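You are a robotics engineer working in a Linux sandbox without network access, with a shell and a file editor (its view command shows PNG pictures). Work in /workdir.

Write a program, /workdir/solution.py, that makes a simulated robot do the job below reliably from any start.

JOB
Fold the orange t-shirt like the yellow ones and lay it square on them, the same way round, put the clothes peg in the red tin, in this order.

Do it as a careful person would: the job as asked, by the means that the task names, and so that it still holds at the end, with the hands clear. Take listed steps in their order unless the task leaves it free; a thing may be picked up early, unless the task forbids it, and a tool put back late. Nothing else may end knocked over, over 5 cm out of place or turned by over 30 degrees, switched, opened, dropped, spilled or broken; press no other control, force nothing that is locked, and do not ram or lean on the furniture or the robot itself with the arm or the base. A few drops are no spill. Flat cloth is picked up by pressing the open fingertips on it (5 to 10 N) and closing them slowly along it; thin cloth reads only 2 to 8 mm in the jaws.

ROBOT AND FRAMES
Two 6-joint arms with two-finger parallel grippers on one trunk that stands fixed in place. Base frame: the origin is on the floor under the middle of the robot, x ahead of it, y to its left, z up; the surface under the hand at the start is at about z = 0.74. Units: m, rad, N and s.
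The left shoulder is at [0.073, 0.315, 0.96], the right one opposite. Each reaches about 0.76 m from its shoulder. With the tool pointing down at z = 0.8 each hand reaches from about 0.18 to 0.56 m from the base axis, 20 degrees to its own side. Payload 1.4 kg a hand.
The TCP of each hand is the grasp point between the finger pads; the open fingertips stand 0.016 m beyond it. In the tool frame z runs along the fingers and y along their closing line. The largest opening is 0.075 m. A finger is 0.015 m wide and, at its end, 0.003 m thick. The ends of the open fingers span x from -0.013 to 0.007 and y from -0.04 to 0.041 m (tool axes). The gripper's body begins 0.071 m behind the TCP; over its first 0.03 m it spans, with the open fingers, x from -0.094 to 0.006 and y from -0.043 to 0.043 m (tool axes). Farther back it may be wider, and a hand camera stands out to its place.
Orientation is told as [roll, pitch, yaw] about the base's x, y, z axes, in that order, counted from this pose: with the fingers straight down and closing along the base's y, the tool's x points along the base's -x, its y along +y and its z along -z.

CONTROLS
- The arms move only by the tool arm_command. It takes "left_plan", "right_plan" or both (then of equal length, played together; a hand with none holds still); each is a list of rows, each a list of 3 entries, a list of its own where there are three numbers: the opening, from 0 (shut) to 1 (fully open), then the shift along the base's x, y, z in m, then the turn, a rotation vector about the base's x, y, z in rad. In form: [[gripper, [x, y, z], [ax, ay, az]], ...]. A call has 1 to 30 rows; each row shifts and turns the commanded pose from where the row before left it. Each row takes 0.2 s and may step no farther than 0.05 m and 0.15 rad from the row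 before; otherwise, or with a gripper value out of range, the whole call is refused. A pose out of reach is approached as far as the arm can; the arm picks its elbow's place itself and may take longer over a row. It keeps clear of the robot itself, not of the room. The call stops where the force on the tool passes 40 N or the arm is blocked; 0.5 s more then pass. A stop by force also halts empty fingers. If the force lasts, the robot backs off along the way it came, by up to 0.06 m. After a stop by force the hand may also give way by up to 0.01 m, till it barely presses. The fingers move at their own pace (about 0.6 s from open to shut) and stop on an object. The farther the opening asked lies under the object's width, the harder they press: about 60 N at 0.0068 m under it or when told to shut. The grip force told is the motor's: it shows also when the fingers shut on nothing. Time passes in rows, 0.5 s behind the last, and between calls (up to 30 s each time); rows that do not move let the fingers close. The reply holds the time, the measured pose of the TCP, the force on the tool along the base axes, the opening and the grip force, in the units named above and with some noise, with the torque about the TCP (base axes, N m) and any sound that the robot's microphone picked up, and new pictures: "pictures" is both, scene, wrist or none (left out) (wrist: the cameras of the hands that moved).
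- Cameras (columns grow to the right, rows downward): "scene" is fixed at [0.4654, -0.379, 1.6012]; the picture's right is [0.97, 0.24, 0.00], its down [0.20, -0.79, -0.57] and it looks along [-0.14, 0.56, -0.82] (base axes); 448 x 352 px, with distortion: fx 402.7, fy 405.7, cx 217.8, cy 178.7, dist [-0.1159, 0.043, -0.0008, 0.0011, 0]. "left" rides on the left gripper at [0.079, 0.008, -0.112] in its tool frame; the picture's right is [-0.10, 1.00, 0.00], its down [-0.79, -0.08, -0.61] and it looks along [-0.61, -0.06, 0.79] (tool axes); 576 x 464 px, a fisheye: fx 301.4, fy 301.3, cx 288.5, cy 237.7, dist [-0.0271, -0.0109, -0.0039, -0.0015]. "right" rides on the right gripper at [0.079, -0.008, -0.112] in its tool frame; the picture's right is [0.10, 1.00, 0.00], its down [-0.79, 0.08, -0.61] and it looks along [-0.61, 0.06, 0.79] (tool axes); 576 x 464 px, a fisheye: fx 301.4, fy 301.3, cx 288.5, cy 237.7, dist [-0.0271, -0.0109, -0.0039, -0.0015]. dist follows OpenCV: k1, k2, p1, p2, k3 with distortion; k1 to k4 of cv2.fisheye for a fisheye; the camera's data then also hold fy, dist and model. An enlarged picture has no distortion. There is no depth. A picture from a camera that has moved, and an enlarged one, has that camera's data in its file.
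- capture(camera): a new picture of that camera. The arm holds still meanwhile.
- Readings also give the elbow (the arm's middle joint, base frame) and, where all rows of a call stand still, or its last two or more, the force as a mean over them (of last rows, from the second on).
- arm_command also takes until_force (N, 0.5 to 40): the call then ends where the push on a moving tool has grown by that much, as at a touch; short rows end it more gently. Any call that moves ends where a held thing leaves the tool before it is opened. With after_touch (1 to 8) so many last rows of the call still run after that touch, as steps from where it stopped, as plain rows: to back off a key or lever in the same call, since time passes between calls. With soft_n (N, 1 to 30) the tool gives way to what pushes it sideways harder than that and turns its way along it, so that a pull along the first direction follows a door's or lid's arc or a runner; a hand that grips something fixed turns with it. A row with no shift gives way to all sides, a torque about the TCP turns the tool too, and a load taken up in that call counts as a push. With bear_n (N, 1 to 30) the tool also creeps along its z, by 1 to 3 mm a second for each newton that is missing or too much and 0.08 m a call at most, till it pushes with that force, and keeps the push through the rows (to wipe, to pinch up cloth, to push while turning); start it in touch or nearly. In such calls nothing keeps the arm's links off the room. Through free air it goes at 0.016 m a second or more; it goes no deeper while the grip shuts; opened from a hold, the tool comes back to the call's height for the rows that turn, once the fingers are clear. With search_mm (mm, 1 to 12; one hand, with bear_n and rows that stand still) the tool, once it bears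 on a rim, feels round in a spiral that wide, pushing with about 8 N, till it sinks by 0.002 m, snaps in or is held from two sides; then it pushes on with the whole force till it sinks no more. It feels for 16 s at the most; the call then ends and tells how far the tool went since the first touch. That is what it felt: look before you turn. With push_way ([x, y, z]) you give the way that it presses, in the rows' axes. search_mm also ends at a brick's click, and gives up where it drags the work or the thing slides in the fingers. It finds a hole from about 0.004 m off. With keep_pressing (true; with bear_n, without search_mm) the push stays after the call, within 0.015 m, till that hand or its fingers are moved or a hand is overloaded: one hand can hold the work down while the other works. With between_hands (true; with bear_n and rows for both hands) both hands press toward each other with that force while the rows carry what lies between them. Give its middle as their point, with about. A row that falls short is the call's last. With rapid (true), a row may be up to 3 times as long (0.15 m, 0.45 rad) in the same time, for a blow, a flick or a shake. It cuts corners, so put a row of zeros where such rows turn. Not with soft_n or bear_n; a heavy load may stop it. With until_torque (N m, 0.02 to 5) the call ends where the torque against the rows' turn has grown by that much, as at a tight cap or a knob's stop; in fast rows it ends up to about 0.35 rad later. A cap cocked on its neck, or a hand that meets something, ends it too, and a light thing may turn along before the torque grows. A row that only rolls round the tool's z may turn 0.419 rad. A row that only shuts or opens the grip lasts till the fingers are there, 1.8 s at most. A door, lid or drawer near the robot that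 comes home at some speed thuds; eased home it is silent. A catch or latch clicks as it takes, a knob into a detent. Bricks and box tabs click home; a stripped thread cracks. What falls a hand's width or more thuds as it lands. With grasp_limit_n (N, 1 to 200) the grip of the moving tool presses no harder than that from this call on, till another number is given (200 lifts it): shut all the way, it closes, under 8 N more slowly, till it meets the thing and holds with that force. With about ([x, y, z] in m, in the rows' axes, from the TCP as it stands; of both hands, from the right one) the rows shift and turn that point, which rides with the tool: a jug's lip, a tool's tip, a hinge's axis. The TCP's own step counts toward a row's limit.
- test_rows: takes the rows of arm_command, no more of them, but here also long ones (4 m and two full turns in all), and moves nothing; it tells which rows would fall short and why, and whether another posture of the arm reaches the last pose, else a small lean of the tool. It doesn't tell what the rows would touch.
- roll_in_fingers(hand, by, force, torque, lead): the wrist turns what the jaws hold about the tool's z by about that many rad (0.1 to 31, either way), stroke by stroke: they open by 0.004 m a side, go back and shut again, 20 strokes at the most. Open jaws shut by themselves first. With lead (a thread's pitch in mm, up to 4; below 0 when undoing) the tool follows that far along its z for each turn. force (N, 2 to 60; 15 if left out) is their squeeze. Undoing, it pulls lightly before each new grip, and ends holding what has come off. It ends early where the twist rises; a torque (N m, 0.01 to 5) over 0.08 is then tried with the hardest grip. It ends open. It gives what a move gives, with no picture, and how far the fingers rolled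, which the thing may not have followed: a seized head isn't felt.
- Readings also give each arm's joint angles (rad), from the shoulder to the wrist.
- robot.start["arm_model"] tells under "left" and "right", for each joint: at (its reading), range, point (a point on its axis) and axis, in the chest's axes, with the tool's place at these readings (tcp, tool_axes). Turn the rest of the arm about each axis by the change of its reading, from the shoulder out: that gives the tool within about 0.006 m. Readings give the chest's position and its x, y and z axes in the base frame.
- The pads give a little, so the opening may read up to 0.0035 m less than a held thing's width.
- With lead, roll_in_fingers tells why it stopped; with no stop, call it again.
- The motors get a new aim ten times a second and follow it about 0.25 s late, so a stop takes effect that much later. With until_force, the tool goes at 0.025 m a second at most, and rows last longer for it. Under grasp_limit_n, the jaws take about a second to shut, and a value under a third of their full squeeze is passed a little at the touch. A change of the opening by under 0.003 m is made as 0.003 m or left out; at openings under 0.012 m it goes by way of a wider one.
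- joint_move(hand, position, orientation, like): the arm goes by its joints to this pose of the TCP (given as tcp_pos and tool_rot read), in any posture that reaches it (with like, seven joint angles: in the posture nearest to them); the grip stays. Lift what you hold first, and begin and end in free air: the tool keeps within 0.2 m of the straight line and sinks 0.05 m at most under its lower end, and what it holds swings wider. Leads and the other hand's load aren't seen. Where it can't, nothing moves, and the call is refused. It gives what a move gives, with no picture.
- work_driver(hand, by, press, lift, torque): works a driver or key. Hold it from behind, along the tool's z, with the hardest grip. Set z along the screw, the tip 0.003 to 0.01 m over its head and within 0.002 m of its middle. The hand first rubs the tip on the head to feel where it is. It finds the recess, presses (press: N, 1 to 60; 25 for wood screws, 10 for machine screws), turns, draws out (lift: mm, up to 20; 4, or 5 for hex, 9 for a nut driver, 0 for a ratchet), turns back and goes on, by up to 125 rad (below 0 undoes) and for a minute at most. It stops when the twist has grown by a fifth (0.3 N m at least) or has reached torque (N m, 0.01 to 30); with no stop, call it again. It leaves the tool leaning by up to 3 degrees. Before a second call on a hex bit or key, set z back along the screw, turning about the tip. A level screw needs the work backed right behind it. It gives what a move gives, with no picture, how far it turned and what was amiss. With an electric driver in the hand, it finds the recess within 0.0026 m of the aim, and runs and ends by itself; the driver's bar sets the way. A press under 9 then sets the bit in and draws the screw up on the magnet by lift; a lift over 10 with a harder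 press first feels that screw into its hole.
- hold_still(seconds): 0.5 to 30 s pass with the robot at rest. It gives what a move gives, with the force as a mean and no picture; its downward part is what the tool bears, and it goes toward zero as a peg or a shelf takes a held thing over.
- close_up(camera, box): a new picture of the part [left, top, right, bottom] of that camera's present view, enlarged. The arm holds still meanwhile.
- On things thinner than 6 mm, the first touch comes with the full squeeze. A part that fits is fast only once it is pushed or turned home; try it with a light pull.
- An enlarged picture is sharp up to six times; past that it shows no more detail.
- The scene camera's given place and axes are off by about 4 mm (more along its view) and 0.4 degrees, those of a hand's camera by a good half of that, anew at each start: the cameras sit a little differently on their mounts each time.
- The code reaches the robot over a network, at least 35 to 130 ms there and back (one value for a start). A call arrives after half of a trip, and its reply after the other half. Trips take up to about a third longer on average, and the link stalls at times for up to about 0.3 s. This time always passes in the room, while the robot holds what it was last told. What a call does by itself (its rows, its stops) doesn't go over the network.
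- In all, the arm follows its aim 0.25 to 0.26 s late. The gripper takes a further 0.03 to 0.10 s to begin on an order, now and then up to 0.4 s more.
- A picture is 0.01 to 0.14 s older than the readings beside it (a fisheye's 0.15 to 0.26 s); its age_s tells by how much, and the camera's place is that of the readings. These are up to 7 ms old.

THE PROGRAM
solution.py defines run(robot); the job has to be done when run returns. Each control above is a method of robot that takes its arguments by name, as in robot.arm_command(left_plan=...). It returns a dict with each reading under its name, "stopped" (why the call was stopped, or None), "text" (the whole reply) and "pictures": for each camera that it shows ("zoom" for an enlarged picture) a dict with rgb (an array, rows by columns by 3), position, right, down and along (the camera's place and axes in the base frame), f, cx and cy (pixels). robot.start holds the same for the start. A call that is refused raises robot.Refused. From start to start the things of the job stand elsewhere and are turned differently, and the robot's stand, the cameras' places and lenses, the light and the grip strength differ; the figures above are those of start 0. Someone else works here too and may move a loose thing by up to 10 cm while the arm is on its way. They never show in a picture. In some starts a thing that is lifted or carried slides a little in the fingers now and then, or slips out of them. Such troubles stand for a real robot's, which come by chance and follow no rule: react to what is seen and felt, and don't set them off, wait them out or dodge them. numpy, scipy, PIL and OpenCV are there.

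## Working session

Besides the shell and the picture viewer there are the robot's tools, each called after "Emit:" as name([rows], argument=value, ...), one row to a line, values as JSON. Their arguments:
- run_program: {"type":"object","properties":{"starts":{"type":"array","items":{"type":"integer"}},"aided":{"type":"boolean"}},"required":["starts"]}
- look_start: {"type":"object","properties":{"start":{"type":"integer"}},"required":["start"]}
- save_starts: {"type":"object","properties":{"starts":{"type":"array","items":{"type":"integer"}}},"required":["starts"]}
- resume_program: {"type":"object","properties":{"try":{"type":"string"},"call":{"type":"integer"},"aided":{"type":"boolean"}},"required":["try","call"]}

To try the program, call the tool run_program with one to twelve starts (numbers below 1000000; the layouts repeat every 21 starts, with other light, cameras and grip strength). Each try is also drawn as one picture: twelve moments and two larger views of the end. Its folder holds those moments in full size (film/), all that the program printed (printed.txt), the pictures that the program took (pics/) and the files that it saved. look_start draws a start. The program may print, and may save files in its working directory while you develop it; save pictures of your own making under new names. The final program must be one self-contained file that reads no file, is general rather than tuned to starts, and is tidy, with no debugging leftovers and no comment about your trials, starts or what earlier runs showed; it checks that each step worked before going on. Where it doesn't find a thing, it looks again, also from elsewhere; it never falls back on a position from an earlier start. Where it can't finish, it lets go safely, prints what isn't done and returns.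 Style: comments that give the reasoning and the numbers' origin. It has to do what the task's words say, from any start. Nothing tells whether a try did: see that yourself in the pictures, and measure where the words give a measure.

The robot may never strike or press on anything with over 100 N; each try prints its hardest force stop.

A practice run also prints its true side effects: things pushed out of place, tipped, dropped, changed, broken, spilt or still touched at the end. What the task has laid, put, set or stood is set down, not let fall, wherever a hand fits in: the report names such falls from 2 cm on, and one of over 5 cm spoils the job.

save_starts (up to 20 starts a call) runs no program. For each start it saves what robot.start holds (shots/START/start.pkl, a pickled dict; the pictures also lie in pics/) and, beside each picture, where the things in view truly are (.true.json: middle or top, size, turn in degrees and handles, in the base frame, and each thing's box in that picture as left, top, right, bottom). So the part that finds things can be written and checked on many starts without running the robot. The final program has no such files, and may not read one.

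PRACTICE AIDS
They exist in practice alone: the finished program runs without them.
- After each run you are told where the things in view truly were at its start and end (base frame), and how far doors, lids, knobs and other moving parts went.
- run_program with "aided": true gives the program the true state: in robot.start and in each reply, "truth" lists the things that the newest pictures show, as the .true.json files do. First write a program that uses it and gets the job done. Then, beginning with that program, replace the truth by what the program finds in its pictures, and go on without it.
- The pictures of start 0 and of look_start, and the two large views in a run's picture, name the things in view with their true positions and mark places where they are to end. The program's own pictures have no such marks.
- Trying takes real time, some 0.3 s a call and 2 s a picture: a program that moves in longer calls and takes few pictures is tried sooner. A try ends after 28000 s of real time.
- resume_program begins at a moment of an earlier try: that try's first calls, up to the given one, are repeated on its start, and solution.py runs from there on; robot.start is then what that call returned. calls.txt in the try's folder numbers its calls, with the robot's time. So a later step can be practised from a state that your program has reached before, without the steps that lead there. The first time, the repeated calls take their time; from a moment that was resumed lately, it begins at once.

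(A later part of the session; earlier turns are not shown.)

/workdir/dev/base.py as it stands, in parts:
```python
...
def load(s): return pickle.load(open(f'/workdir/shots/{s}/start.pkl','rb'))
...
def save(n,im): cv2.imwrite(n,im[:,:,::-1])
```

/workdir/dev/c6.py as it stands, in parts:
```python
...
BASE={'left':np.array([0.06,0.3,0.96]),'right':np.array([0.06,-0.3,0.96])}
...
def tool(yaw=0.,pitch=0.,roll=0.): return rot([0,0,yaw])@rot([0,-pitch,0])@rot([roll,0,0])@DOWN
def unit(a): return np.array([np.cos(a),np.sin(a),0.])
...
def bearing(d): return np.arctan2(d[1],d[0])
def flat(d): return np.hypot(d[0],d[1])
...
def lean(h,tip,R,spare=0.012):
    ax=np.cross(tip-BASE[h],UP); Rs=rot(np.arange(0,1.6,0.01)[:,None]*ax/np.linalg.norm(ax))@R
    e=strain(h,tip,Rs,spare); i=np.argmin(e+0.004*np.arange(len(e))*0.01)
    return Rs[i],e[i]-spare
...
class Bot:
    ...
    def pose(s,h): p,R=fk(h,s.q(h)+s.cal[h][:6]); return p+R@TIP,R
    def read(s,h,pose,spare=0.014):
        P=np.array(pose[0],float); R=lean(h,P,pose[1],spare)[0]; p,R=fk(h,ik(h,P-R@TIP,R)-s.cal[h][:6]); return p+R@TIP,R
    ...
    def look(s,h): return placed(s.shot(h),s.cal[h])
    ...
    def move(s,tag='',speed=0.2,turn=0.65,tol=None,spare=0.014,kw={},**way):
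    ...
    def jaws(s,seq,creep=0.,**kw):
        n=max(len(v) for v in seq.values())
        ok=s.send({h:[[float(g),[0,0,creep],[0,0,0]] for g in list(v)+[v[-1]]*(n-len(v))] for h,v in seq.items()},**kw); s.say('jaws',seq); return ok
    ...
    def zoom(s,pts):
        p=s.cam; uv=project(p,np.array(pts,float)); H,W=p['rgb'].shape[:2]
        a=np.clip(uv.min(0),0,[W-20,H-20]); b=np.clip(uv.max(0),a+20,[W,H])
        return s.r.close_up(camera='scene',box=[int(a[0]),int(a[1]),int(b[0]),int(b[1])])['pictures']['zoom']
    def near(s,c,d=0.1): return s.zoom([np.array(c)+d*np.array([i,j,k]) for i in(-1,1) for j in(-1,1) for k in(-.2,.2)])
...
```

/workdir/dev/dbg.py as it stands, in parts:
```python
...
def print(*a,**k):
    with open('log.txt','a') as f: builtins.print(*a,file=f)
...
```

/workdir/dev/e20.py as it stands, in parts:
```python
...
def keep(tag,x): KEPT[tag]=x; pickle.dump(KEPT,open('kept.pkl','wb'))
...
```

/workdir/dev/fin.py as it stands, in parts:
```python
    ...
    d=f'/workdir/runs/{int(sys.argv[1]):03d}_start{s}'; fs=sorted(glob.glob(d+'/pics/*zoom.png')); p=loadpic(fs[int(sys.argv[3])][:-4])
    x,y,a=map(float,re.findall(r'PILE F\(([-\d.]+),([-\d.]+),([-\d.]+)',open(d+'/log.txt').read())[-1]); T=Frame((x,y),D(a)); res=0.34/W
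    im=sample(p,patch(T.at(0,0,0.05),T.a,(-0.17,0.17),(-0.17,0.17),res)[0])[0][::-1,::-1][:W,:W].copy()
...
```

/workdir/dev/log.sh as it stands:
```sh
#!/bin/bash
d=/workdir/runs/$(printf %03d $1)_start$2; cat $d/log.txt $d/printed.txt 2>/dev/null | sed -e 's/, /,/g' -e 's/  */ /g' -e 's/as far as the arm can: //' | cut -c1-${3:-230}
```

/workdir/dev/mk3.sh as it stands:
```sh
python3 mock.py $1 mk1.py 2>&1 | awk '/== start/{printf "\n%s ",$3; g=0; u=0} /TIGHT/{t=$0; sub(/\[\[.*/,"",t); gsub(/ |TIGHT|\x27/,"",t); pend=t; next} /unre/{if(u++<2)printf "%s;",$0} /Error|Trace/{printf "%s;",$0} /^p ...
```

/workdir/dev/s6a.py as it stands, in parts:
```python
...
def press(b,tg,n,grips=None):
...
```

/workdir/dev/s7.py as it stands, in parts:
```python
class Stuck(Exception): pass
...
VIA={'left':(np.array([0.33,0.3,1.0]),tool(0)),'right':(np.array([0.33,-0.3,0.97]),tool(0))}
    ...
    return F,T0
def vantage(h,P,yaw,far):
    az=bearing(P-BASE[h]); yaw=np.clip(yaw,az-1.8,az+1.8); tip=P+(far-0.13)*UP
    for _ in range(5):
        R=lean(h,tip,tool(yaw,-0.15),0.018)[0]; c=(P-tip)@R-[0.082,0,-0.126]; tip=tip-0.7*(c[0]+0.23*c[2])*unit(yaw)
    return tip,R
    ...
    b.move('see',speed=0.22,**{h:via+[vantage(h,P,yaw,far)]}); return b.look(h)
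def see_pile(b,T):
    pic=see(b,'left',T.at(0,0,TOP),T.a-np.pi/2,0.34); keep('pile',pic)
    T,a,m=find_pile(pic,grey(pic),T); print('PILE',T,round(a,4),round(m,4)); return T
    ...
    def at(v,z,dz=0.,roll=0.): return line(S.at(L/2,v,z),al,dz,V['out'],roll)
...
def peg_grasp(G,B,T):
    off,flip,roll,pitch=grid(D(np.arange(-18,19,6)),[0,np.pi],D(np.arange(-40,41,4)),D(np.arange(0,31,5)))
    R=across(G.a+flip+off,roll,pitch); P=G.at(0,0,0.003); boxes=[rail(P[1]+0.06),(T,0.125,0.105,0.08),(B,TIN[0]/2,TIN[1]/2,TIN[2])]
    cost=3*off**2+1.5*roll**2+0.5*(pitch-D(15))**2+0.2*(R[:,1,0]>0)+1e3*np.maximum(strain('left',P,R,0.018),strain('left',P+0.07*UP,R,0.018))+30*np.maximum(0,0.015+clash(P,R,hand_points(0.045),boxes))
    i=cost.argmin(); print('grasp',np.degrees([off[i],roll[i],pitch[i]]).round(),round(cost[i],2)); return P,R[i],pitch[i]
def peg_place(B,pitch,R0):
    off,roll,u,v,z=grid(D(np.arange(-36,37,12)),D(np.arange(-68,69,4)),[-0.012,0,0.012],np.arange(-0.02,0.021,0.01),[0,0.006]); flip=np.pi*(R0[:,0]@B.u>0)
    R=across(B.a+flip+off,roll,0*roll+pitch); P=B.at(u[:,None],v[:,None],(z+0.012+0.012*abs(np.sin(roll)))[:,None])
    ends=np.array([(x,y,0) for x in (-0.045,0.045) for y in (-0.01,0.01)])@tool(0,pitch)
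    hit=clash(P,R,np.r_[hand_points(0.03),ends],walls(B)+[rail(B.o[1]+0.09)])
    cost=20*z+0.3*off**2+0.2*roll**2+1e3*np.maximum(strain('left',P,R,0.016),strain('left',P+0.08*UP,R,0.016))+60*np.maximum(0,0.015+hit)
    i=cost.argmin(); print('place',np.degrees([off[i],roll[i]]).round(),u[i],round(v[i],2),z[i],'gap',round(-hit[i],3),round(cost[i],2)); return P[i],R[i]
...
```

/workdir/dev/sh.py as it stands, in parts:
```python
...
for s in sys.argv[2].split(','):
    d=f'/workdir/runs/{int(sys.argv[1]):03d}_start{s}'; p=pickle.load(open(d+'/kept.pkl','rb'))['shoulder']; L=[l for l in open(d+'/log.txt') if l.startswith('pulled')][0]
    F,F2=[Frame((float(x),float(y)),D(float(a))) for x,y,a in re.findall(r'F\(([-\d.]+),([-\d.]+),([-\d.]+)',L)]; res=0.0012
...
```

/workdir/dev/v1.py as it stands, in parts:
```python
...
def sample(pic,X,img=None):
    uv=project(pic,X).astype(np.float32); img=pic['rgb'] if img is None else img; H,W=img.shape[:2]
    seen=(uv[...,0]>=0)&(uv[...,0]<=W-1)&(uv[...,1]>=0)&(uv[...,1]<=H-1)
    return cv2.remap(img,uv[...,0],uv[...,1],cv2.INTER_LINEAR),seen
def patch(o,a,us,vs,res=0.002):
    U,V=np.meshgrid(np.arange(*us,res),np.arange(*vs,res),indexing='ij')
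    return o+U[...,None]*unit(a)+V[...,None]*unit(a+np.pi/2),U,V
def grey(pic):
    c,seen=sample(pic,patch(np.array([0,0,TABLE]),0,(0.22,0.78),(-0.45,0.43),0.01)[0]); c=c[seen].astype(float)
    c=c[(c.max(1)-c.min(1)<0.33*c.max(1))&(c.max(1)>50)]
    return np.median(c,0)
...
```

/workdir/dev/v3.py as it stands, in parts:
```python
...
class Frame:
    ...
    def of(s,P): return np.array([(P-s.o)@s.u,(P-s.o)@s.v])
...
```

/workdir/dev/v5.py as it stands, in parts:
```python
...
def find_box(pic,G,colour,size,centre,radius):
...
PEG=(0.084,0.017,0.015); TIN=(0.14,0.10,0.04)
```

View /workdir/dev/o.png

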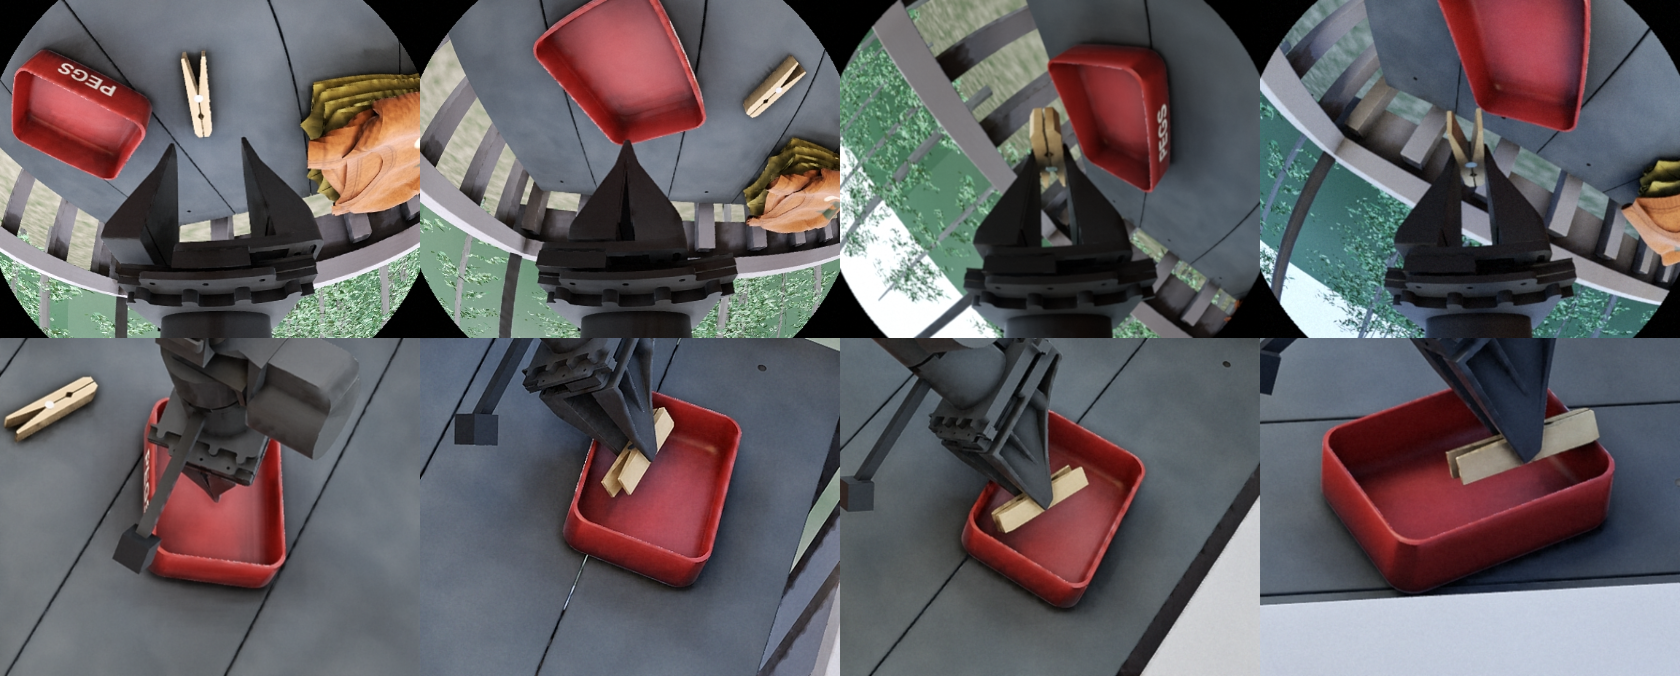

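```bash
cd /workdir/dev && python3 - <<'E'
s=open('s7.py').read()
a=s.index('def vantage'); b=s.index('def see_pile'); s=s[:a]+'''def vantage(h,P,yaw,far,off=0.23):
    d=P-BASE[h]; az=bearing(d); yaw=az if yaw is None else np.clip(yaw,az-1.8,az+1.8); tip=P+(far-0.13)*UP-max(0,flat(d)-0.42)*unit(az); pitch=0
    for _ in range(5):
        R=lean(h,tip,tool(yaw,pitch),0.018)[0]; c=(P-tip)@R-[0.082,0,-0.126]; pitch+=np.arctan2(-c[0],c[2])-off
    return tip,R
def see(b,h,P,yaw,far,via=[],off=0.23):
    b.move('see',speed=0.22,**{h:via+[vantage(h,P,yaw,far,off)]}); return b.look(h)
'''+s[b:]
a=s.index('def opP'); s=s[:a]+'''def spot(pic,G,thing,centre,radius):
    f=find_box(pic,G,*thing,centre,radius); print('  spot',thing[1][0],f and (f[0],round(f[1],3))); return f[0] if f and f[1]<0.02 else None
def locate(b,thing,off=0.23):
    pic=b.zoom([np.array([x,y,0.75]) for x in (0.34,0.82) for y in (0.0,0.52)]); G=spot(pic,b.G['scene'],thing,np.array([0.56,0.25]),0.26)
    for P in ([G.o] if G else [])+[np.array([x,y,TABLE]) for y in (0.28,0.05) for x in (0.5,0.68)]:
        pic=see(b,'left',P,None,0.32,off=off); keep('loc%.2f'%thing[1][0],pic); G=spot(pic,grey(pic),thing,P,0.2)
        if G: return G
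    raise Stuck('not found')
def opP(b,T):
    peg,tin=(wood,PEG),(red,TIN); b.grip['left']=0.6; B=locate(b,tin)
    for attempt in range(3):
        b.grip['left']=0.6; G=locate(b,peg); P,R,pitch=peg_grasp(G,B,T)
        b.move('topeg',left=[(P+0.13*UP,R),(P+0.06*UP,R)]); pic=b.look('left'); keep('peg',pic); G=spot(pic,grey(pic),peg,G.o,0.12)
        if not G or flat(G.o-P)>0.02: b.move('back',left=(P+0.16*UP,R)); continue
        P=G.at(0,0,0.003); b.move('over',speed=0.1,left=[(P+0.04*UP,R),(P+0.02*UP,R)]); press(b,{'left':(P,R)},1.)
        b.move('ease',speed=0.05,left=(np.r_[P[:2],b.pose('left')[0][2]+0.003],R))
        b.jaws({'left':[0,0,0]},grasp_limit_n=25); b.move('up',speed=0.1,left=(P+0.1*UP,R))
        if b.last['left_width']<0.008: continue
        B=locate(b,tin,0.1)
        if b.last['left_width']<0.008: continue
        P,R=peg_place(B,pitch,R); b.move('totin',speed=0.15,left=[(P+0.12*UP,R),(P+0.05*UP,R)],tol=0.004); b.move('in',speed=0.05,left=(P,R))
        got=b.pose('left')[0]
        if got[2]>P[2]+0.006: P=np.r_[P[:2],got[2]+0.003]; b.move('ease',speed=0.05,left=(P,R))
        b.near(B.o,0.1); b.jaws({'left':[0.42]}); b.move('out',speed=0.08,left=[(P-0.02*R[:,2]+0.012*UP,R),(P-0.03*R[:,2]+0.12*UP,R)])
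        pic=see(b,'left',B.o,None,0.32); keep('done',pic); B=spot(pic,grey(pic),tin,B.o,0.2) or B; G=spot(pic,grey(pic),peg,B.o,0.15)
        if G: print('peg at',B.of(G.o).round(3))
        if G and all(abs(B.of(G.o))<[0.05,0.04]): break
    b.move('park',speed=0.22,left=[VIA['left']])
'''
s=s.replace("for x in (-0.045,0.045) for y in (-0.01,0.01)])","for x in (-0.05,0.05) for y in (-0.012,0.012)])").replace("np.arange(-0.02,0.021,0.01),[0,0.006])","np.arange(-0.02,0.021,0.01),[0,0.006,0.012])").replace("cost=20*z+","cost=25*z+")
open('s7.py','w').write(s)
E
./mk.sh c6.py dbg.py v1.py v3.py v7.py v5.py s6a.py s7.py e20.py; bash mk3.sh 2,3,7,12,13,14,16,17,18,20 | cut -c1-330
```

```text
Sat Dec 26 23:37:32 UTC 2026

2 {left:2,right:4}@off;
3 {left:3}@off;
7 
12 
13 
14 {left:3,right:16,arms:18}@lay;{left:3,right:16}@jaws;{left:1}@off;
16 
17 
18 
20 
```

Emit:
run_program(starts=[107,121,125,119,108,110,112,106,118,122], aided=true)

```text
start 107: the program ran to its end; ended at 227 s after 128 calls; force stops 0; side effects: none; picture: runs/025_start107/film.png
truly, at the start (base frame, m): orange t-shirt middle [0.44, -0.093, 0.742], its own corners (two of the hem, then the upper outer ends) [[0.171, 0.002, 0.742], [0.264, -0.318, 0.742], [0.621, -0.303, 0.743], [0.479, 0.181, 0.743]], the middle of its top edge [0.635, -0.036, 0.742], 100% lying open; clothes peg middle [0.53, 0.397, 0.747], turned 87.0 degrees; peg tin top [0.693, 0.199, 0.744], turned -83.0 degrees; folded yellow t-shirt middle [0.284, 0.352, 0.771], turned -89.0 degrees; folded yellow t-shirt middle [0.295, 0.344, 0.75], turned -92.0 degrees
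truly, at the end (base frame, m): orange t-shirt middle [0.275, 0.361, 0.795], its own corners (two of the hem, then the upper outer ends) [[0.372, 0.437, 0.786], [0.389, 0.287, 0.797], [0.312, 0.346, 0.79], [0.337, 0.365, 0.787]], the middle of its top edge [0.385, 0.377, 0.785], 30% lying open; clothes peg middle [0.722, 0.18, 0.751], turned 89.0 degrees; peg tin top [0.689, 0.2, 0.744], turned -85.0 degrees; porch post middle [0.24, -0.525, 0.764], turned -90.0 degrees; gable with a hole middle [0.245, -0.585, 0.777], turned 0.0 degrees; porch post middle [0.32, -0.525, 0.764], turned -90.0 degrees; long plain log middle [0.245, -0.645, 0.75], turned 0.0 degrees; long green log middle [0.245, -0.695, 0.75], turned 0.0 degrees; chimney middle [0.42, -0.525, 0.759], turned -90.0 degrees; plain gable middle [0.425, -0.585, 0.777], turned 0.0 degrees; long plain log middle [0.245, -0.745, 0.75], turned 0.0 degrees; long green log middle [0.425, -0.645, 0.75], turned 0.0 degrees; red tin middle [0.689, 0.2, 0.76], turned -85.0 degrees; folded yellow t-shirt middle [0.284, 0.352, 0.771], turned -89.0 degrees; folded yellow t-shirt middle [0.295, 0.344, 0.75], turned -92.0 degrees; long plain log middle [0.425, -0.695, 0.75], turned 0.0 degrees

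start 121: the program ran to its end; ended at 307 s after 175 calls; force stops 0; side effects: none; picture: runs/025_start121/film.png
truly, at the start (base frame, m): orange t-shirt middle [0.456, -0.087, 0.742], its own corners (two of the hem, then the upper outer ends) [[0.193, 0.024, 0.742], [0.268, -0.301, 0.742], [0.624, -0.307, 0.743], [0.511, 0.185, 0.743]], the middle of its top edge [0.654, -0.041, 0.742], 100% lying open; clothes peg middle [0.477, 0.303, 0.747], turned -110.0 degrees; peg tin top [0.59, 0.252, 0.744], turned -64.0 degrees; folded yellow t-shirt middle [0.28, 0.427, 0.771], turned -88.0 degrees; folded yellow t-shirt middle [0.291, 0.42, 0.75], turned -91.0 degrees
truly, at the end (base frame, m): orange t-shirt middle [0.262, 0.442, 0.794], its own corners (two of the hem, then the upper outer ends) [[0.348, 0.493, 0.794], [0.338, 0.394, 0.795], [0.306, 0.428, 0.787], [0.328, 0.438, 0.789]], the middle of its top edge [0.378, 0.448, 0.783], 30% lying open; clothes peg middle [0.617, 0.26, 0.752], turned -81.0 degrees; peg tin top [0.599, 0.254, 0.744], turned -64.0 degrees; gable with a hole middle [0.245, -0.535, 0.777], turned 0.0 degrees; porch post middle [0.24, -0.475, 0.764], turned -90.0 degrees; long plain log middle [0.245, -0.595, 0.75], turned 0.0 degrees; porch post middle [0.32, -0.475, 0.764], turned -90.0 degrees; long green log middle [0.245, -0.645, 0.75], turned 0.0 degrees; long plain log middle [0.245, -0.695, 0.75], turned 0.0 degrees; plain gable middle [0.425, -0.535, 0.777], turned 0.0 degrees; chimney middle [0.42, -0.475, 0.759], turned -90.0 degrees; folded yellow t-shirt middle [0.28, 0.427, 0.771], turned -88.0 degrees; long green log middle [0.425, -0.595, 0.75], turned 0.0 degrees; long plain log middle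 [0.245, -0.745, 0.75], turned 0.0 degrees; folded yellow t-shirt middle [0.291, 0.42, 0.75], turned -91.0 degrees; long plain log middle [0.425, -0.645, 0.75], turned 0.0 degrees

start 125: the program ran to its end; ended at 239 s after 149 calls; force stops 1, the hardest at 47 N; side effects: none; picture: runs/025_start125/film.png
truly, at the start (base frame, m): orange t-shirt middle [0.44, -0.065, 0.742], its own corners (two of the hem, then the upper outer ends) [[0.18, 0.052, 0.742], [0.246, -0.274, 0.742], [0.603, -0.289, 0.743], [0.502, 0.205, 0.743]], the middle of its top edge [0.639, -0.024, 0.742], 100% lying open; clothes peg middle [0.495, 0.338, 0.747], turned -110.0 degrees; peg tin top [0.62, 0.365, 0.744], turned -119.0 degrees; folded yellow t-shirt middle [0.29, 0.401, 0.771], turned -78.0 degrees; folded yellow t-shirt middle [0.304, 0.402, 0.75], turned -81.0 degrees
truly, at the end (base frame, m): orange t-shirt middle [0.277, 0.407, 0.795], its own corners (two of the hem, then the upper outer ends) [[0.35, 0.447, 0.797], [0.368, 0.414, 0.792], [0.331, 0.453, 0.803], [0.339, 0.392, 0.795]], the middle of its top edge [0.385, 0.427, 0.783], 29% lying open; clothes peg middle [0.618, 0.362, 0.751], turned -107.0 degrees; peg tin top [0.62, 0.365, 0.744], turned -119.0 degrees; gable with a hole middle [0.245, -0.535, 0.777], turned 0.0 degrees; porch post middle [0.24, -0.475, 0.764], turned -90.0 degrees; porch post middle [0.32, -0.475, 0.764], turned -90.0 degrees; long plain log middle [0.245, -0.595, 0.75], turned 0.0 degrees; long green log middle [0.245, -0.645, 0.75], turned 0.0 degrees; plain gable middle [0.425, -0.535, 0.777], turned 0.0 degrees; chimney middle [0.42, -0.475, 0.759], turned -90.0 degrees; long plain log middle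 [0.245, -0.695, 0.75], turned 0.0 degrees; folded yellow t-shirt middle [0.29, 0.401, 0.771], turned -78.0 degrees; long green log middle [0.425, -0.595, 0.75], turned 0.0 degrees; folded yellow t-shirt middle [0.304, 0.402, 0.75], turned -81.0 degrees; long plain log middle [0.425, -0.645, 0.75], turned 0.0 degrees; long plain log middle [0.245, -0.745, 0.75], turned 0.0 degrees

start 119: the program ran to its end; ended at 240 s after 151 calls; force stops 0; side effects: line tee is still touched; clothes peg was let fall 2 cm into its place; picture: runs/025_start119/film.png
truly, at the start (base frame, m): orange t-shirt middle [0.44, -0.134, 0.742], its own corners (two of the hem, then the upper outer ends) [[0.183, -0.01, 0.742], [0.241, -0.338, 0.742], [0.597, -0.362, 0.743], [0.509, 0.134, 0.743]], the middle of its top edge [0.64, -0.099, 0.742], 100% lying open; clothes peg middle [0.482, 0.249, 0.747], turned -134.0 degrees; peg tin top [0.688, 0.339, 0.744], turned -56.0 degrees; folded yellow t-shirt middle [0.278, 0.315, 0.771], turned -79.0 degrees; folded yellow t-shirt middle [0.292, 0.315, 0.75], turned -81.0 degrees
truly, at the end (base frame, m): orange t-shirt middle [0.274, 0.323, 0.794], its own corners (two of the hem, then the upper outer ends) [[0.346, 0.365, 0.796], [0.368, 0.316, 0.79], [0.336, 0.351, 0.797], [0.337, 0.313, 0.796]], the middle of its top edge [0.385, 0.356, 0.782], 30% lying open; clothes peg middle [0.704, 0.351, 0.751], turned -67.0 degrees; peg tin top [0.688, 0.339, 0.744], turned -56.0 degrees; gable with a hole middle [0.245, -0.535, 0.777], turned 0.0 degrees; porch post middle [0.24, -0.475, 0.764], turned -90.0 degrees; porch post middle [0.32, -0.475, 0.764], turned -90.0 degrees; long plain log middle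 [0.245, -0.595, 0.75], turned 0.0 degrees; folded yellow t-shirt middle [0.278, 0.315, 0.771], turned -79.0 degrees; long green log middle [0.245, -0.645, 0.75], turned 0.0 degrees; folded yellow t-shirt middle [0.292, 0.315, 0.75], turned -81.0 degrees; plain gable middle [0.425, -0.535, 0.777], turned 0.0 degrees; long plain log middle [0.245, -0.695, 0.75], turned 0.0 degrees; chimney middle [0.42, -0.475, 0.759], turned -90.0 degrees; long green log middle [0.425, -0.595, 0.75], turned 0.0 degrees; long plain log middle [0.245, -0.745, 0.75], turned 0.0 degrees; long plain log middle [0.425, -0.645, 0.75], turned 0.0 degrees

start 108: the program ran to its end; ended at 198 s after 109 calls; force stops 0; side effects: none; picture: runs/025_start108/film.png
truly, at the start (base frame, m): orange t-shirt middle [0.41, -0.187, 0.742], its own corners (two of the hem, then the upper outer ends) [[0.176, -0.024, 0.742], [0.181, -0.357, 0.742], [0.529, -0.437, 0.742], [0.521, 0.067, 0.743]], the middle of its top edge [0.613, -0.184, 0.742], 100% lying open; clothes peg middle [0.474, 0.278, 0.747], turned -90.0 degrees; peg tin top [0.592, 0.255, 0.744], turned -65.0 degrees; folded yellow t-shirt middle [0.292, 0.279, 0.771], turned -79.0 degrees; folded yellow t-shirt middle [0.305, 0.279, 0.75], turned -82.0 degrees; red tin middle [0.592, 0.255, 0.76], turned -65.0 degrees
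truly, at the end (base frame, m): orange t-shirt middle [0.287, 0.288, 0.796], its own corners (two of the hem, then the upper outer ends) [[0.367, 0.386, 0.775], [0.351, 0.271, 0.796], [0.338, 0.298, 0.787], [0.348, 0.276, 0.804]], the middle of its top edge [0.398, 0.322, 0.783], 29% lying open; clothes peg middle [0.615, 0.263, 0.751], turned -79.0 degrees; peg tin top [0.592, 0.255, 0.744], turned -65.0 degrees; porch post middle [0.24, -0.575, 0.764], turned -90.0 degrees; porch post middle [0.32, -0.575, 0.764], turned -90.0 degrees; gable with a hole middle [0.245, -0.635, 0.777], turned 0.0 degrees; folded yellow t-shirt middle [0.292, 0.279, 0.771], turned -79.0 degrees; long plain log middle [0.245, -0.695, 0.75], turned 0.0 degrees; chimney middle [0.42, -0.575, 0.759], turned -90.0 degrees; folded yellow t-shirt middle [0.305, 0.279, 0.75], turned -82.0 degrees; plain gable middle [0.425, -0.635, 0.777], turned 0.0 degrees; long green log middle [0.245, -0.745, 0.75], turned 0.0 degrees; long green log middle [0.425, -0.695, 0.75], turned 0.0 degrees; long plain log middle [0.245, -0.795, 0.75], turned 0.0 degrees; long plain log middle [0.425, -0.745, 0.75], turned 0.0 degrees; long plain log middle [0.245, -0.845, 0.75], turned 0.0 degrees

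start 110: the program ran to its end; ended at 247 s after 137 calls; force stops 2, the hardest at 40 N; side effects: none; picture: runs/025_start110/film.png
truly, at the start (base frame, m): orange t-shirt middle [0.446, -0.208, 0.742], its own corners (two of the hem, then the upper outer ends) [[0.185, -0.092, 0.742], [0.253, -0.418, 0.742], [0.61, -0.431, 0.743], [0.507, 0.063, 0.743]], the middle of its top edge [0.645, -0.166, 0.742], 100% lying open; clothes peg middle [0.502, 0.163, 0.747], turned -103.0 degrees; peg tin top [0.635, 0.218, 0.744], turned -68.0 degrees; folded yellow t-shirt middle [0.286, 0.307, 0.771], turned -95.0 degrees; folded yellow t-shirt middle [0.295, 0.294, 0.75], turned -98.0 degrees; porch post middle [0.32, -0.575, 0.764], turned -90.0 degrees; chimney middle [0.42, -0.575, 0.759], turned -90.0 degrees
truly, at the end (base frame, m): orange t-shirt middle [0.286, 0.312, 0.795], its own corners (two of the hem, then the upper outer ends) [[0.384, 0.358, 0.788], [0.38, 0.27, 0.79], [0.34, 0.28, 0.792], [0.349, 0.284, 0.797]], the middle of its top edge [0.396, 0.296, 0.783], 28% lying open; clothes peg middle [0.664, 0.225, 0.752], turned -80.0 degrees; peg tin top [0.635, 0.218, 0.744], turned -68.0 degrees; porch post middle [0.24, -0.575, 0.764], turned -90.0 degrees; porch post middle [0.32, -0.575, 0.764], turned -90.0 degrees; gable with a hole middle [0.245, -0.635, 0.777], turned 0.0 degrees; chimney middle [0.42, -0.575, 0.759], turned -90.0 degrees; long plain log middle [0.245, -0.695, 0.75], turned 0.0 degrees; plain gable middle [0.425, -0.635, 0.777], turned 0.0 degrees; folded yellow t-shirt middle [0.295, 0.294, 0.75], turned -98.0 degrees; long green log middle [0.245, -0.745, 0.75], turned 0.0 degrees; long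 green log middle [0.425, -0.695, 0.75], turned 0.0 degrees; long plain log middle [0.245, -0.795, 0.75], turned 0.0 degrees; long plain log middle [0.425, -0.745, 0.75], turned 0.0 degrees; long plain log middle [0.245, -0.845, 0.75], turned 0.0 degrees; long plain log middle [0.425, -0.795, 0.75], turned 0.0 degrees

start 112: the program ran to its end; ended at 207 s after 125 calls; force stops 0; side effects: none; picture: runs/025_start112/film.png
truly, at the start (base frame, m): orange t-shirt middle [0.46, -0.157, 0.742], its own corners (two of the hem, then the upper outer ends) [[0.235, 0.017, 0.742], [0.223, -0.315, 0.742], [0.566, -0.413, 0.743], [0.583, 0.091, 0.742]], the middle of its top edge [0.663, -0.164, 0.742], 100% lying open; clothes peg middle [0.524, 0.334, 0.747], turned -87.0 degrees; peg tin top [0.736, 0.279, 0.744], turned -86.0 degrees; folded yellow t-shirt middle [0.356, 0.293, 0.771], turned -84.0 degrees; folded yellow t-shirt middle [0.369, 0.291, 0.75], turned -86.0 degrees
truly, at the end (base frame, m): orange t-shirt middle [0.349, 0.297, 0.796], its own corners (two of the hem, then the upper outer ends) [[0.427, 0.344, 0.791], [0.44, 0.287, 0.795], [0.387, 0.28, 0.801], [0.409, 0.264, 0.818]], the middle of its top edge [0.459, 0.303, 0.783], 27% lying open; clothes peg middle [0.725, 0.255, 0.751], turned -100.0 degrees; peg tin top [0.726, 0.278, 0.744], turned -88.0 degrees; porch post middle [0.29, -0.525, 0.764], turned -90.0 degrees; gable with a hole middle [0.295, -0.585, 0.777], turned 0.0 degrees; porch post middle [0.37, -0.525, 0.764], turned -90.0 degrees; folded yellow t-shirt middle [0.356, 0.293, 0.771], turned -84.0 degrees; long plain log middle [0.295, -0.645, 0.75], turned 0.0 degrees; folded yellow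 t-shirt middle [0.369, 0.291, 0.75], turned -86.0 degrees; long green log middle [0.295, -0.695, 0.75], turned 0.0 degrees; long plain log middle [0.295, -0.745, 0.75], turned 0.0 degrees; chimney middle [0.47, -0.525, 0.759], turned -90.0 degrees; plain gable middle [0.475, -0.585, 0.777], turned 0.0 degrees; long green log middle [0.475, -0.645, 0.75], turned 0.0 degrees; long plain log middle [0.295, -0.795, 0.75], turned 0.0 degrees; long plain log middle [0.475, -0.695, 0.75], turned 0.0 degrees

start 106: the program ran to its end; ended at 210 s after 126 calls; force stops 0; side effects: clothes peg was let fall 2 cm into its place; picture: runs/025_start106/film.png
truly, at the start (base frame, m): orange t-shirt middle [0.497, -0.113, 0.742], its own corners (two of the hem, then the upper outer ends) [[0.288, 0.081, 0.742], [0.247, -0.249, 0.742], [0.579, -0.377, 0.743], [0.642, 0.123, 0.743]], the middle of its top edge [0.698, -0.138, 0.742], 100% lying open; clothes peg middle [0.537, 0.368, 0.747], turned -89.0 degrees; peg tin top [0.653, 0.319, 0.744], turned -67.0 degrees; folded yellow t-shirt middle [0.341, 0.342, 0.771], turned -106.0 degrees; folded yellow t-shirt middle [0.348, 0.332, 0.75], turned -109.0 degrees
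truly, at the end (base frame, m): orange t-shirt middle [0.338, 0.348, 0.795], its own corners (two of the hem, then the upper outer ends) [[0.447, 0.39, 0.787], [0.406, 0.267, 0.79], [0.391, 0.348, 0.786], [0.376, 0.298, 0.809]], the middle of its top edge [0.451, 0.331, 0.783], 29% lying open; clothes peg middle [0.661, 0.335, 0.751], turned -104.0 degrees; peg tin top [0.656, 0.322, 0.744], turned -69.0 degrees; porch post middle [0.29, -0.525, 0.764], turned -90.0 degrees; gable with a hole middle [0.295, -0.585, 0.777], turned 0.0 degrees; porch post middle [0.37, -0.525, 0.764], turned -90.0 degrees; long plain log middle [0.295, -0.645, 0.75], turned 0.0 degrees; folded yellow t-shirt middle [0.341, 0.342, 0.771], turned -106.0 degrees; long green log middle [0.295, -0.695, 0.75], turned 0.0 degrees; folded yellow t-shirt middle [0.348, 0.332, 0.75], turned -109.0 degrees; chimney middle [0.47, -0.525, 0.759], turned -90.0 degrees; long plain log middle [0.295, -0.745, 0.75], turned 0.0 degrees; plain gable middle [0.475, -0.585, 0.777], turned 0.0 degrees; red tin middle [0.656, 0.322, 0.76], turned -69.0 degrees; long green log middle [0.475, -0.645, 0.75], turned 0.0 degrees; long plain log middle [0.295, -0.795, 0.75], turned 0.0 degrees

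start 118: the program ran to its end; ended at 215 s after 123 calls; force stops 0; side effects: none; picture: runs/025_start118/film.png
truly, at the start (base frame, m): orange t-shirt middle [0.562, -0.14, 0.742], its own corners (two of the hem, then the upper outer ends) [[0.348, 0.049, 0.742], [0.315, -0.283, 0.742], [0.652, -0.402, 0.743], [0.701, 0.1, 0.743]], the middle of its top edge [0.764, -0.159, 0.742], 100% lying open; clothes peg middle [0.548, 0.263, 0.747], turned -92.0 degrees; peg tin top [0.697, 0.346, 0.744], turned -128.0 degrees; folded yellow t-shirt middle [0.364, 0.279, 0.771], turned -85.0 degrees; folded yellow t-shirt middle [0.377, 0.275, 0.75], turned -88.0 degrees
truly, at the end (base frame, m): orange t-shirt middle [0.355, 0.285, 0.796], its own corners (two of the hem, then the upper outer ends) [[0.428, 0.319, 0.792], [0.432, 0.271, 0.791], [0.418, 0.292, 0.795], [0.424, 0.267, 0.804]], the middle of its top edge [0.473, 0.302, 0.783], 30% lying open; clothes peg middle [0.706, 0.331, 0.751], turned -101.0 degrees; peg tin top [0.694, 0.346, 0.744], turned -127.0 degrees; porch post middle [0.34, -0.525, 0.764], turned -90.0 degrees; folded yellow t-shirt middle [0.364, 0.279, 0.771], turned -85.0 degrees; gable with a hole middle [0.345, -0.585, 0.777], turned 0.0 degrees; folded yellow t-shirt middle [0.377, 0.275, 0.75], turned -88.0 degrees; long plain log middle [0.345, -0.645, 0.75], turned 0.0 degrees; porch post middle [0.42, -0.525, 0.764], turned -90.0 degrees; long green log middle [0.345, -0.695, 0.75], turned 0.0 degrees; long plain log middle [0.345, -0.745, 0.75], turned 0.0 degrees; chimney middle [0.52, -0.525, 0.759], turned -90.0 degrees; plain gable middle [0.525, -0.585, 0.777], turned 0.0 degrees; long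 plain log middle [0.345, -0.795, 0.75], turned 0.0 degrees; long green log middle [0.525, -0.645, 0.75], turned 0.0 degrees; red tin middle [0.694, 0.346, 0.76], turned -127.0 degrees

start 122: the program ran to its end; ended at 212 s after 130 calls; force stops 0; side effects: clothes peg was let fall 2 cm into its place; picture: runs/025_start122/film.png
truly, at the start (base frame, m): orange t-shirt middle [0.501, -0.162, 0.742], its own corners (two of the hem, then the upper outer ends) [[0.261, -0.008, 0.742], [0.279, -0.34, 0.742], [0.629, -0.408, 0.743], [0.602, 0.096, 0.743]], the middle of its top edge [0.704, -0.151, 0.742], 100% lying open; clothes peg middle [0.557, 0.347, 0.747], turned -110.0 degrees; peg tin top [0.752, 0.306, 0.744], turned -78.0 degrees; folded yellow t-shirt middle [0.34, 0.304, 0.771], turned -101.0 degrees; folded yellow t-shirt middle [0.348, 0.291, 0.75], turned -104.0 degrees
truly, at the end (base frame, m): orange t-shirt middle [0.329, 0.32, 0.793], its own corners (two of the hem, then the upper outer ends) [[0.428, 0.327, 0.795], [0.409, 0.263, 0.798], [0.402, 0.3, 0.789], [0.363, 0.28, 0.795]], the middle of its top edge [0.443, 0.325, 0.793], 29% lying open; clothes peg middle [0.768, 0.326, 0.751], turned -77.0 degrees; peg tin top [0.75, 0.306, 0.744], turned -78.0 degrees; porch post middle [0.29, -0.525, 0.764], turned -90.0 degrees; gable with a hole middle [0.295, -0.585, 0.777], turned 0.0 degrees; porch post middle [0.37, -0.525, 0.764], turned -90.0 degrees; long plain log middle [0.295, -0.645, 0.75], turned 0.0 degrees; folded yellow t-shirt middle [0.34, 0.304, 0.771], turned -101.0 degrees; folded yellow t-shirt middle [0.348, 0.291, 0.75], turned -104.0 degrees; long green log middle [0.295, -0.695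, 0.75], turned 0.0 degrees; long plain log middle [0.295, -0.745, 0.75], turned 0.0 degrees; chimney middle [0.47, -0.525, 0.759], turned -90.0 degrees; plain gable middle [0.475, -0.585, 0.777], turned 0.0 degrees; long plain log middle [0.295, -0.795, 0.75], turned 0.0 degrees; long green log middle [0.475, -0.645, 0.75], turned 0.0 degrees; long plain log middle [0.475, -0.695, 0.75], turned 0.0 degrees
```

```bash
cd /workdir/dev && cat > pk.py <<'E'
"pk.py RUN starts [W]: strip, and the final packet in the measured pile's frame"
import sys,pickle,re
from base import save
from c6 import *
for f in ('v1','v3'): exec(open(f+'.py').read())
W=int(sys.argv[3]) if len(sys.argv)>3 else 280; ims=[]
for s in sys.argv[2].split(','):
    d=f'/workdir/runs/{int(sys.argv[1]):03d}_start{s}'; K=pickle.load(open(d+'/kept.pkl','rb')); L=open(d+'/log.txt').read(); res=0.3/W
    im=np.zeros((W,W,3),np.uint8); st=np.zeros((W//2,W,3),np.uint8)
    if 'packet' in K:
        x,y,a=map(float,re.findall(r'PILE F\(([-\d.]+),([-\d.]+),([-\d.]+)',L)[-1]); T=Frame((x,y),D(a)); T=Frame(T.at(float(sys.argv[4]) if len(sys.argv)>4 else 0,0),T.a)
        im=sample(K['packet'],patch(T.at(0,0,0.055),T.a,(-0.15,0.15),(-0.15,0.15),res)[0])[0][::-1,::-1][:W,:W].copy()
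        cv2.rectangle(im,(int((0.15-0.0945)/res),int((0.15-0.1145)/res)),(int((0.15+0.0945)/res),int((0.15+0.1145)/res)),(0,255,255),1)
    if 'strip' in K: st=sample(K['strip'],patch(np.array([0.475,-0.055,0.746]),D(72),(-0.135,0.135),(-0.27,0.27),0.54/W)[0])[0][::-1,::-1][:W//2-1,:W]
    cv2.putText(im,s,(4,16),0,0.6,(255,0,0),2); ims.append(np.vstack([cv2.resize(st,(W,W//2)),im]))
c=min(len(ims),1700//W)
while len(ims)%c: ims.append(0*ims[0])
save('o.png',np.vstack([np.hstack(ims[i:i+c]) for i in range(0,len(ims),c)]))
E
S="107 121 125 119 108 110 112 106 118 122"; python3 pk.py 25 ${S// /,} 330; for s in $S; do echo "s$s $(./log.sh 25 $s 150 | grep -E '^(neck|L0|STRIP|MISS|STUCK|FINAL)' | sed 's/neck \([a-z]*\) \[\(\[[^]]*\]\).*/\2/; s/right.*width/w/; s/end.*//' | tr '\n' ' ')$(./log.sh 25 $s | grep -A2 -E '^STRIP' >/dev/null; ./log.sh 25 $s | sed -n '/^STRIP/,/lift/p' | grep ' up ' | sed 's/.*up \(.\).*w=\([0-9.]*\).*/\1\2/' | tr '\n' ' ')"; done
```

```text
s107 [447,-7] MISS ['left'] [439,-6] [433,-5] L0 0.343 STRIP w [0.203 0.202] hem [0.004 0.015]  FINAL [-0.014 0.005] 8 [0.215 0.213] STUCK not found l6.9 r6.6 
s121 [434,4] MISS ['left'] [427,4] [408,13] L0 0.34 STRIP w [0.204 0.204] hem [0.002 0.019]  FINAL [-0.008 0.011] 2 [0.219 0.216] l7.3 r6.2 
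s125 [447,12] [442,12] [441,12] L0 0.353 STRIP w [0.195 0.184] hem [0.014 0.009]  FINAL [-0.009 0.004] 0 [0.218 0.196] l7.3 r7.5 
s119 [444,17] [439,19] [432,21] L0 0.347 STRIP w [0.19 0.193] hem [0.014 0.017]  FINAL [-0.008 0.007] 4 [0.219 0.199] l7.9 r7.6 
s108 [447,12] [444,12] [437,16] L0 0.345 STRIP w [0.197 0.192] hem [0.015 0.006]  FINAL [0.001 0.009] 5 [0.223 0.203] l7.3 r7.3 
s110 [455,4] [450,4] [443,5] L0 0.35 STRIP w [0.19 0.192] hem [0.011 0.016]  FINAL [-0.008 0.003] 5 [0.22 0.199] l7.2 r6.7 
s112 [448,3] [443,4] [438,4] L0 0.345 STRIP w [0.194 0.183] hem [0.013 0.003]  FINAL [-0.001 0.005] 3 [0.218 0.187] STUCK not found l7.7 r7.2 
s106 [440,10] [438,9] [394,31] L0 0.346 STRIP w [0.195 0.188] hem [0.011 0.014]  FINAL [0.004 0. ] 6 [0.223 0.204] STUCK not found l7.4 r6.2 
s118 [435,17] [431,16] [329,69] L0 0.346 STRIP w [0.188 0.204] hem [0.003 0.003]  FINAL [0.002 0.003] 0 [0.22 0.206] STUCK not found l6.5 r5.4 
s122 [440,3] [435,3] [397,23] L0 0.341 STRIP w [0.191 0.202] hem [0.013 0.014]  FINAL [-0.005 0.011] 1 [0.222 0.205] STUCK not found l8.5 r7.3 
```

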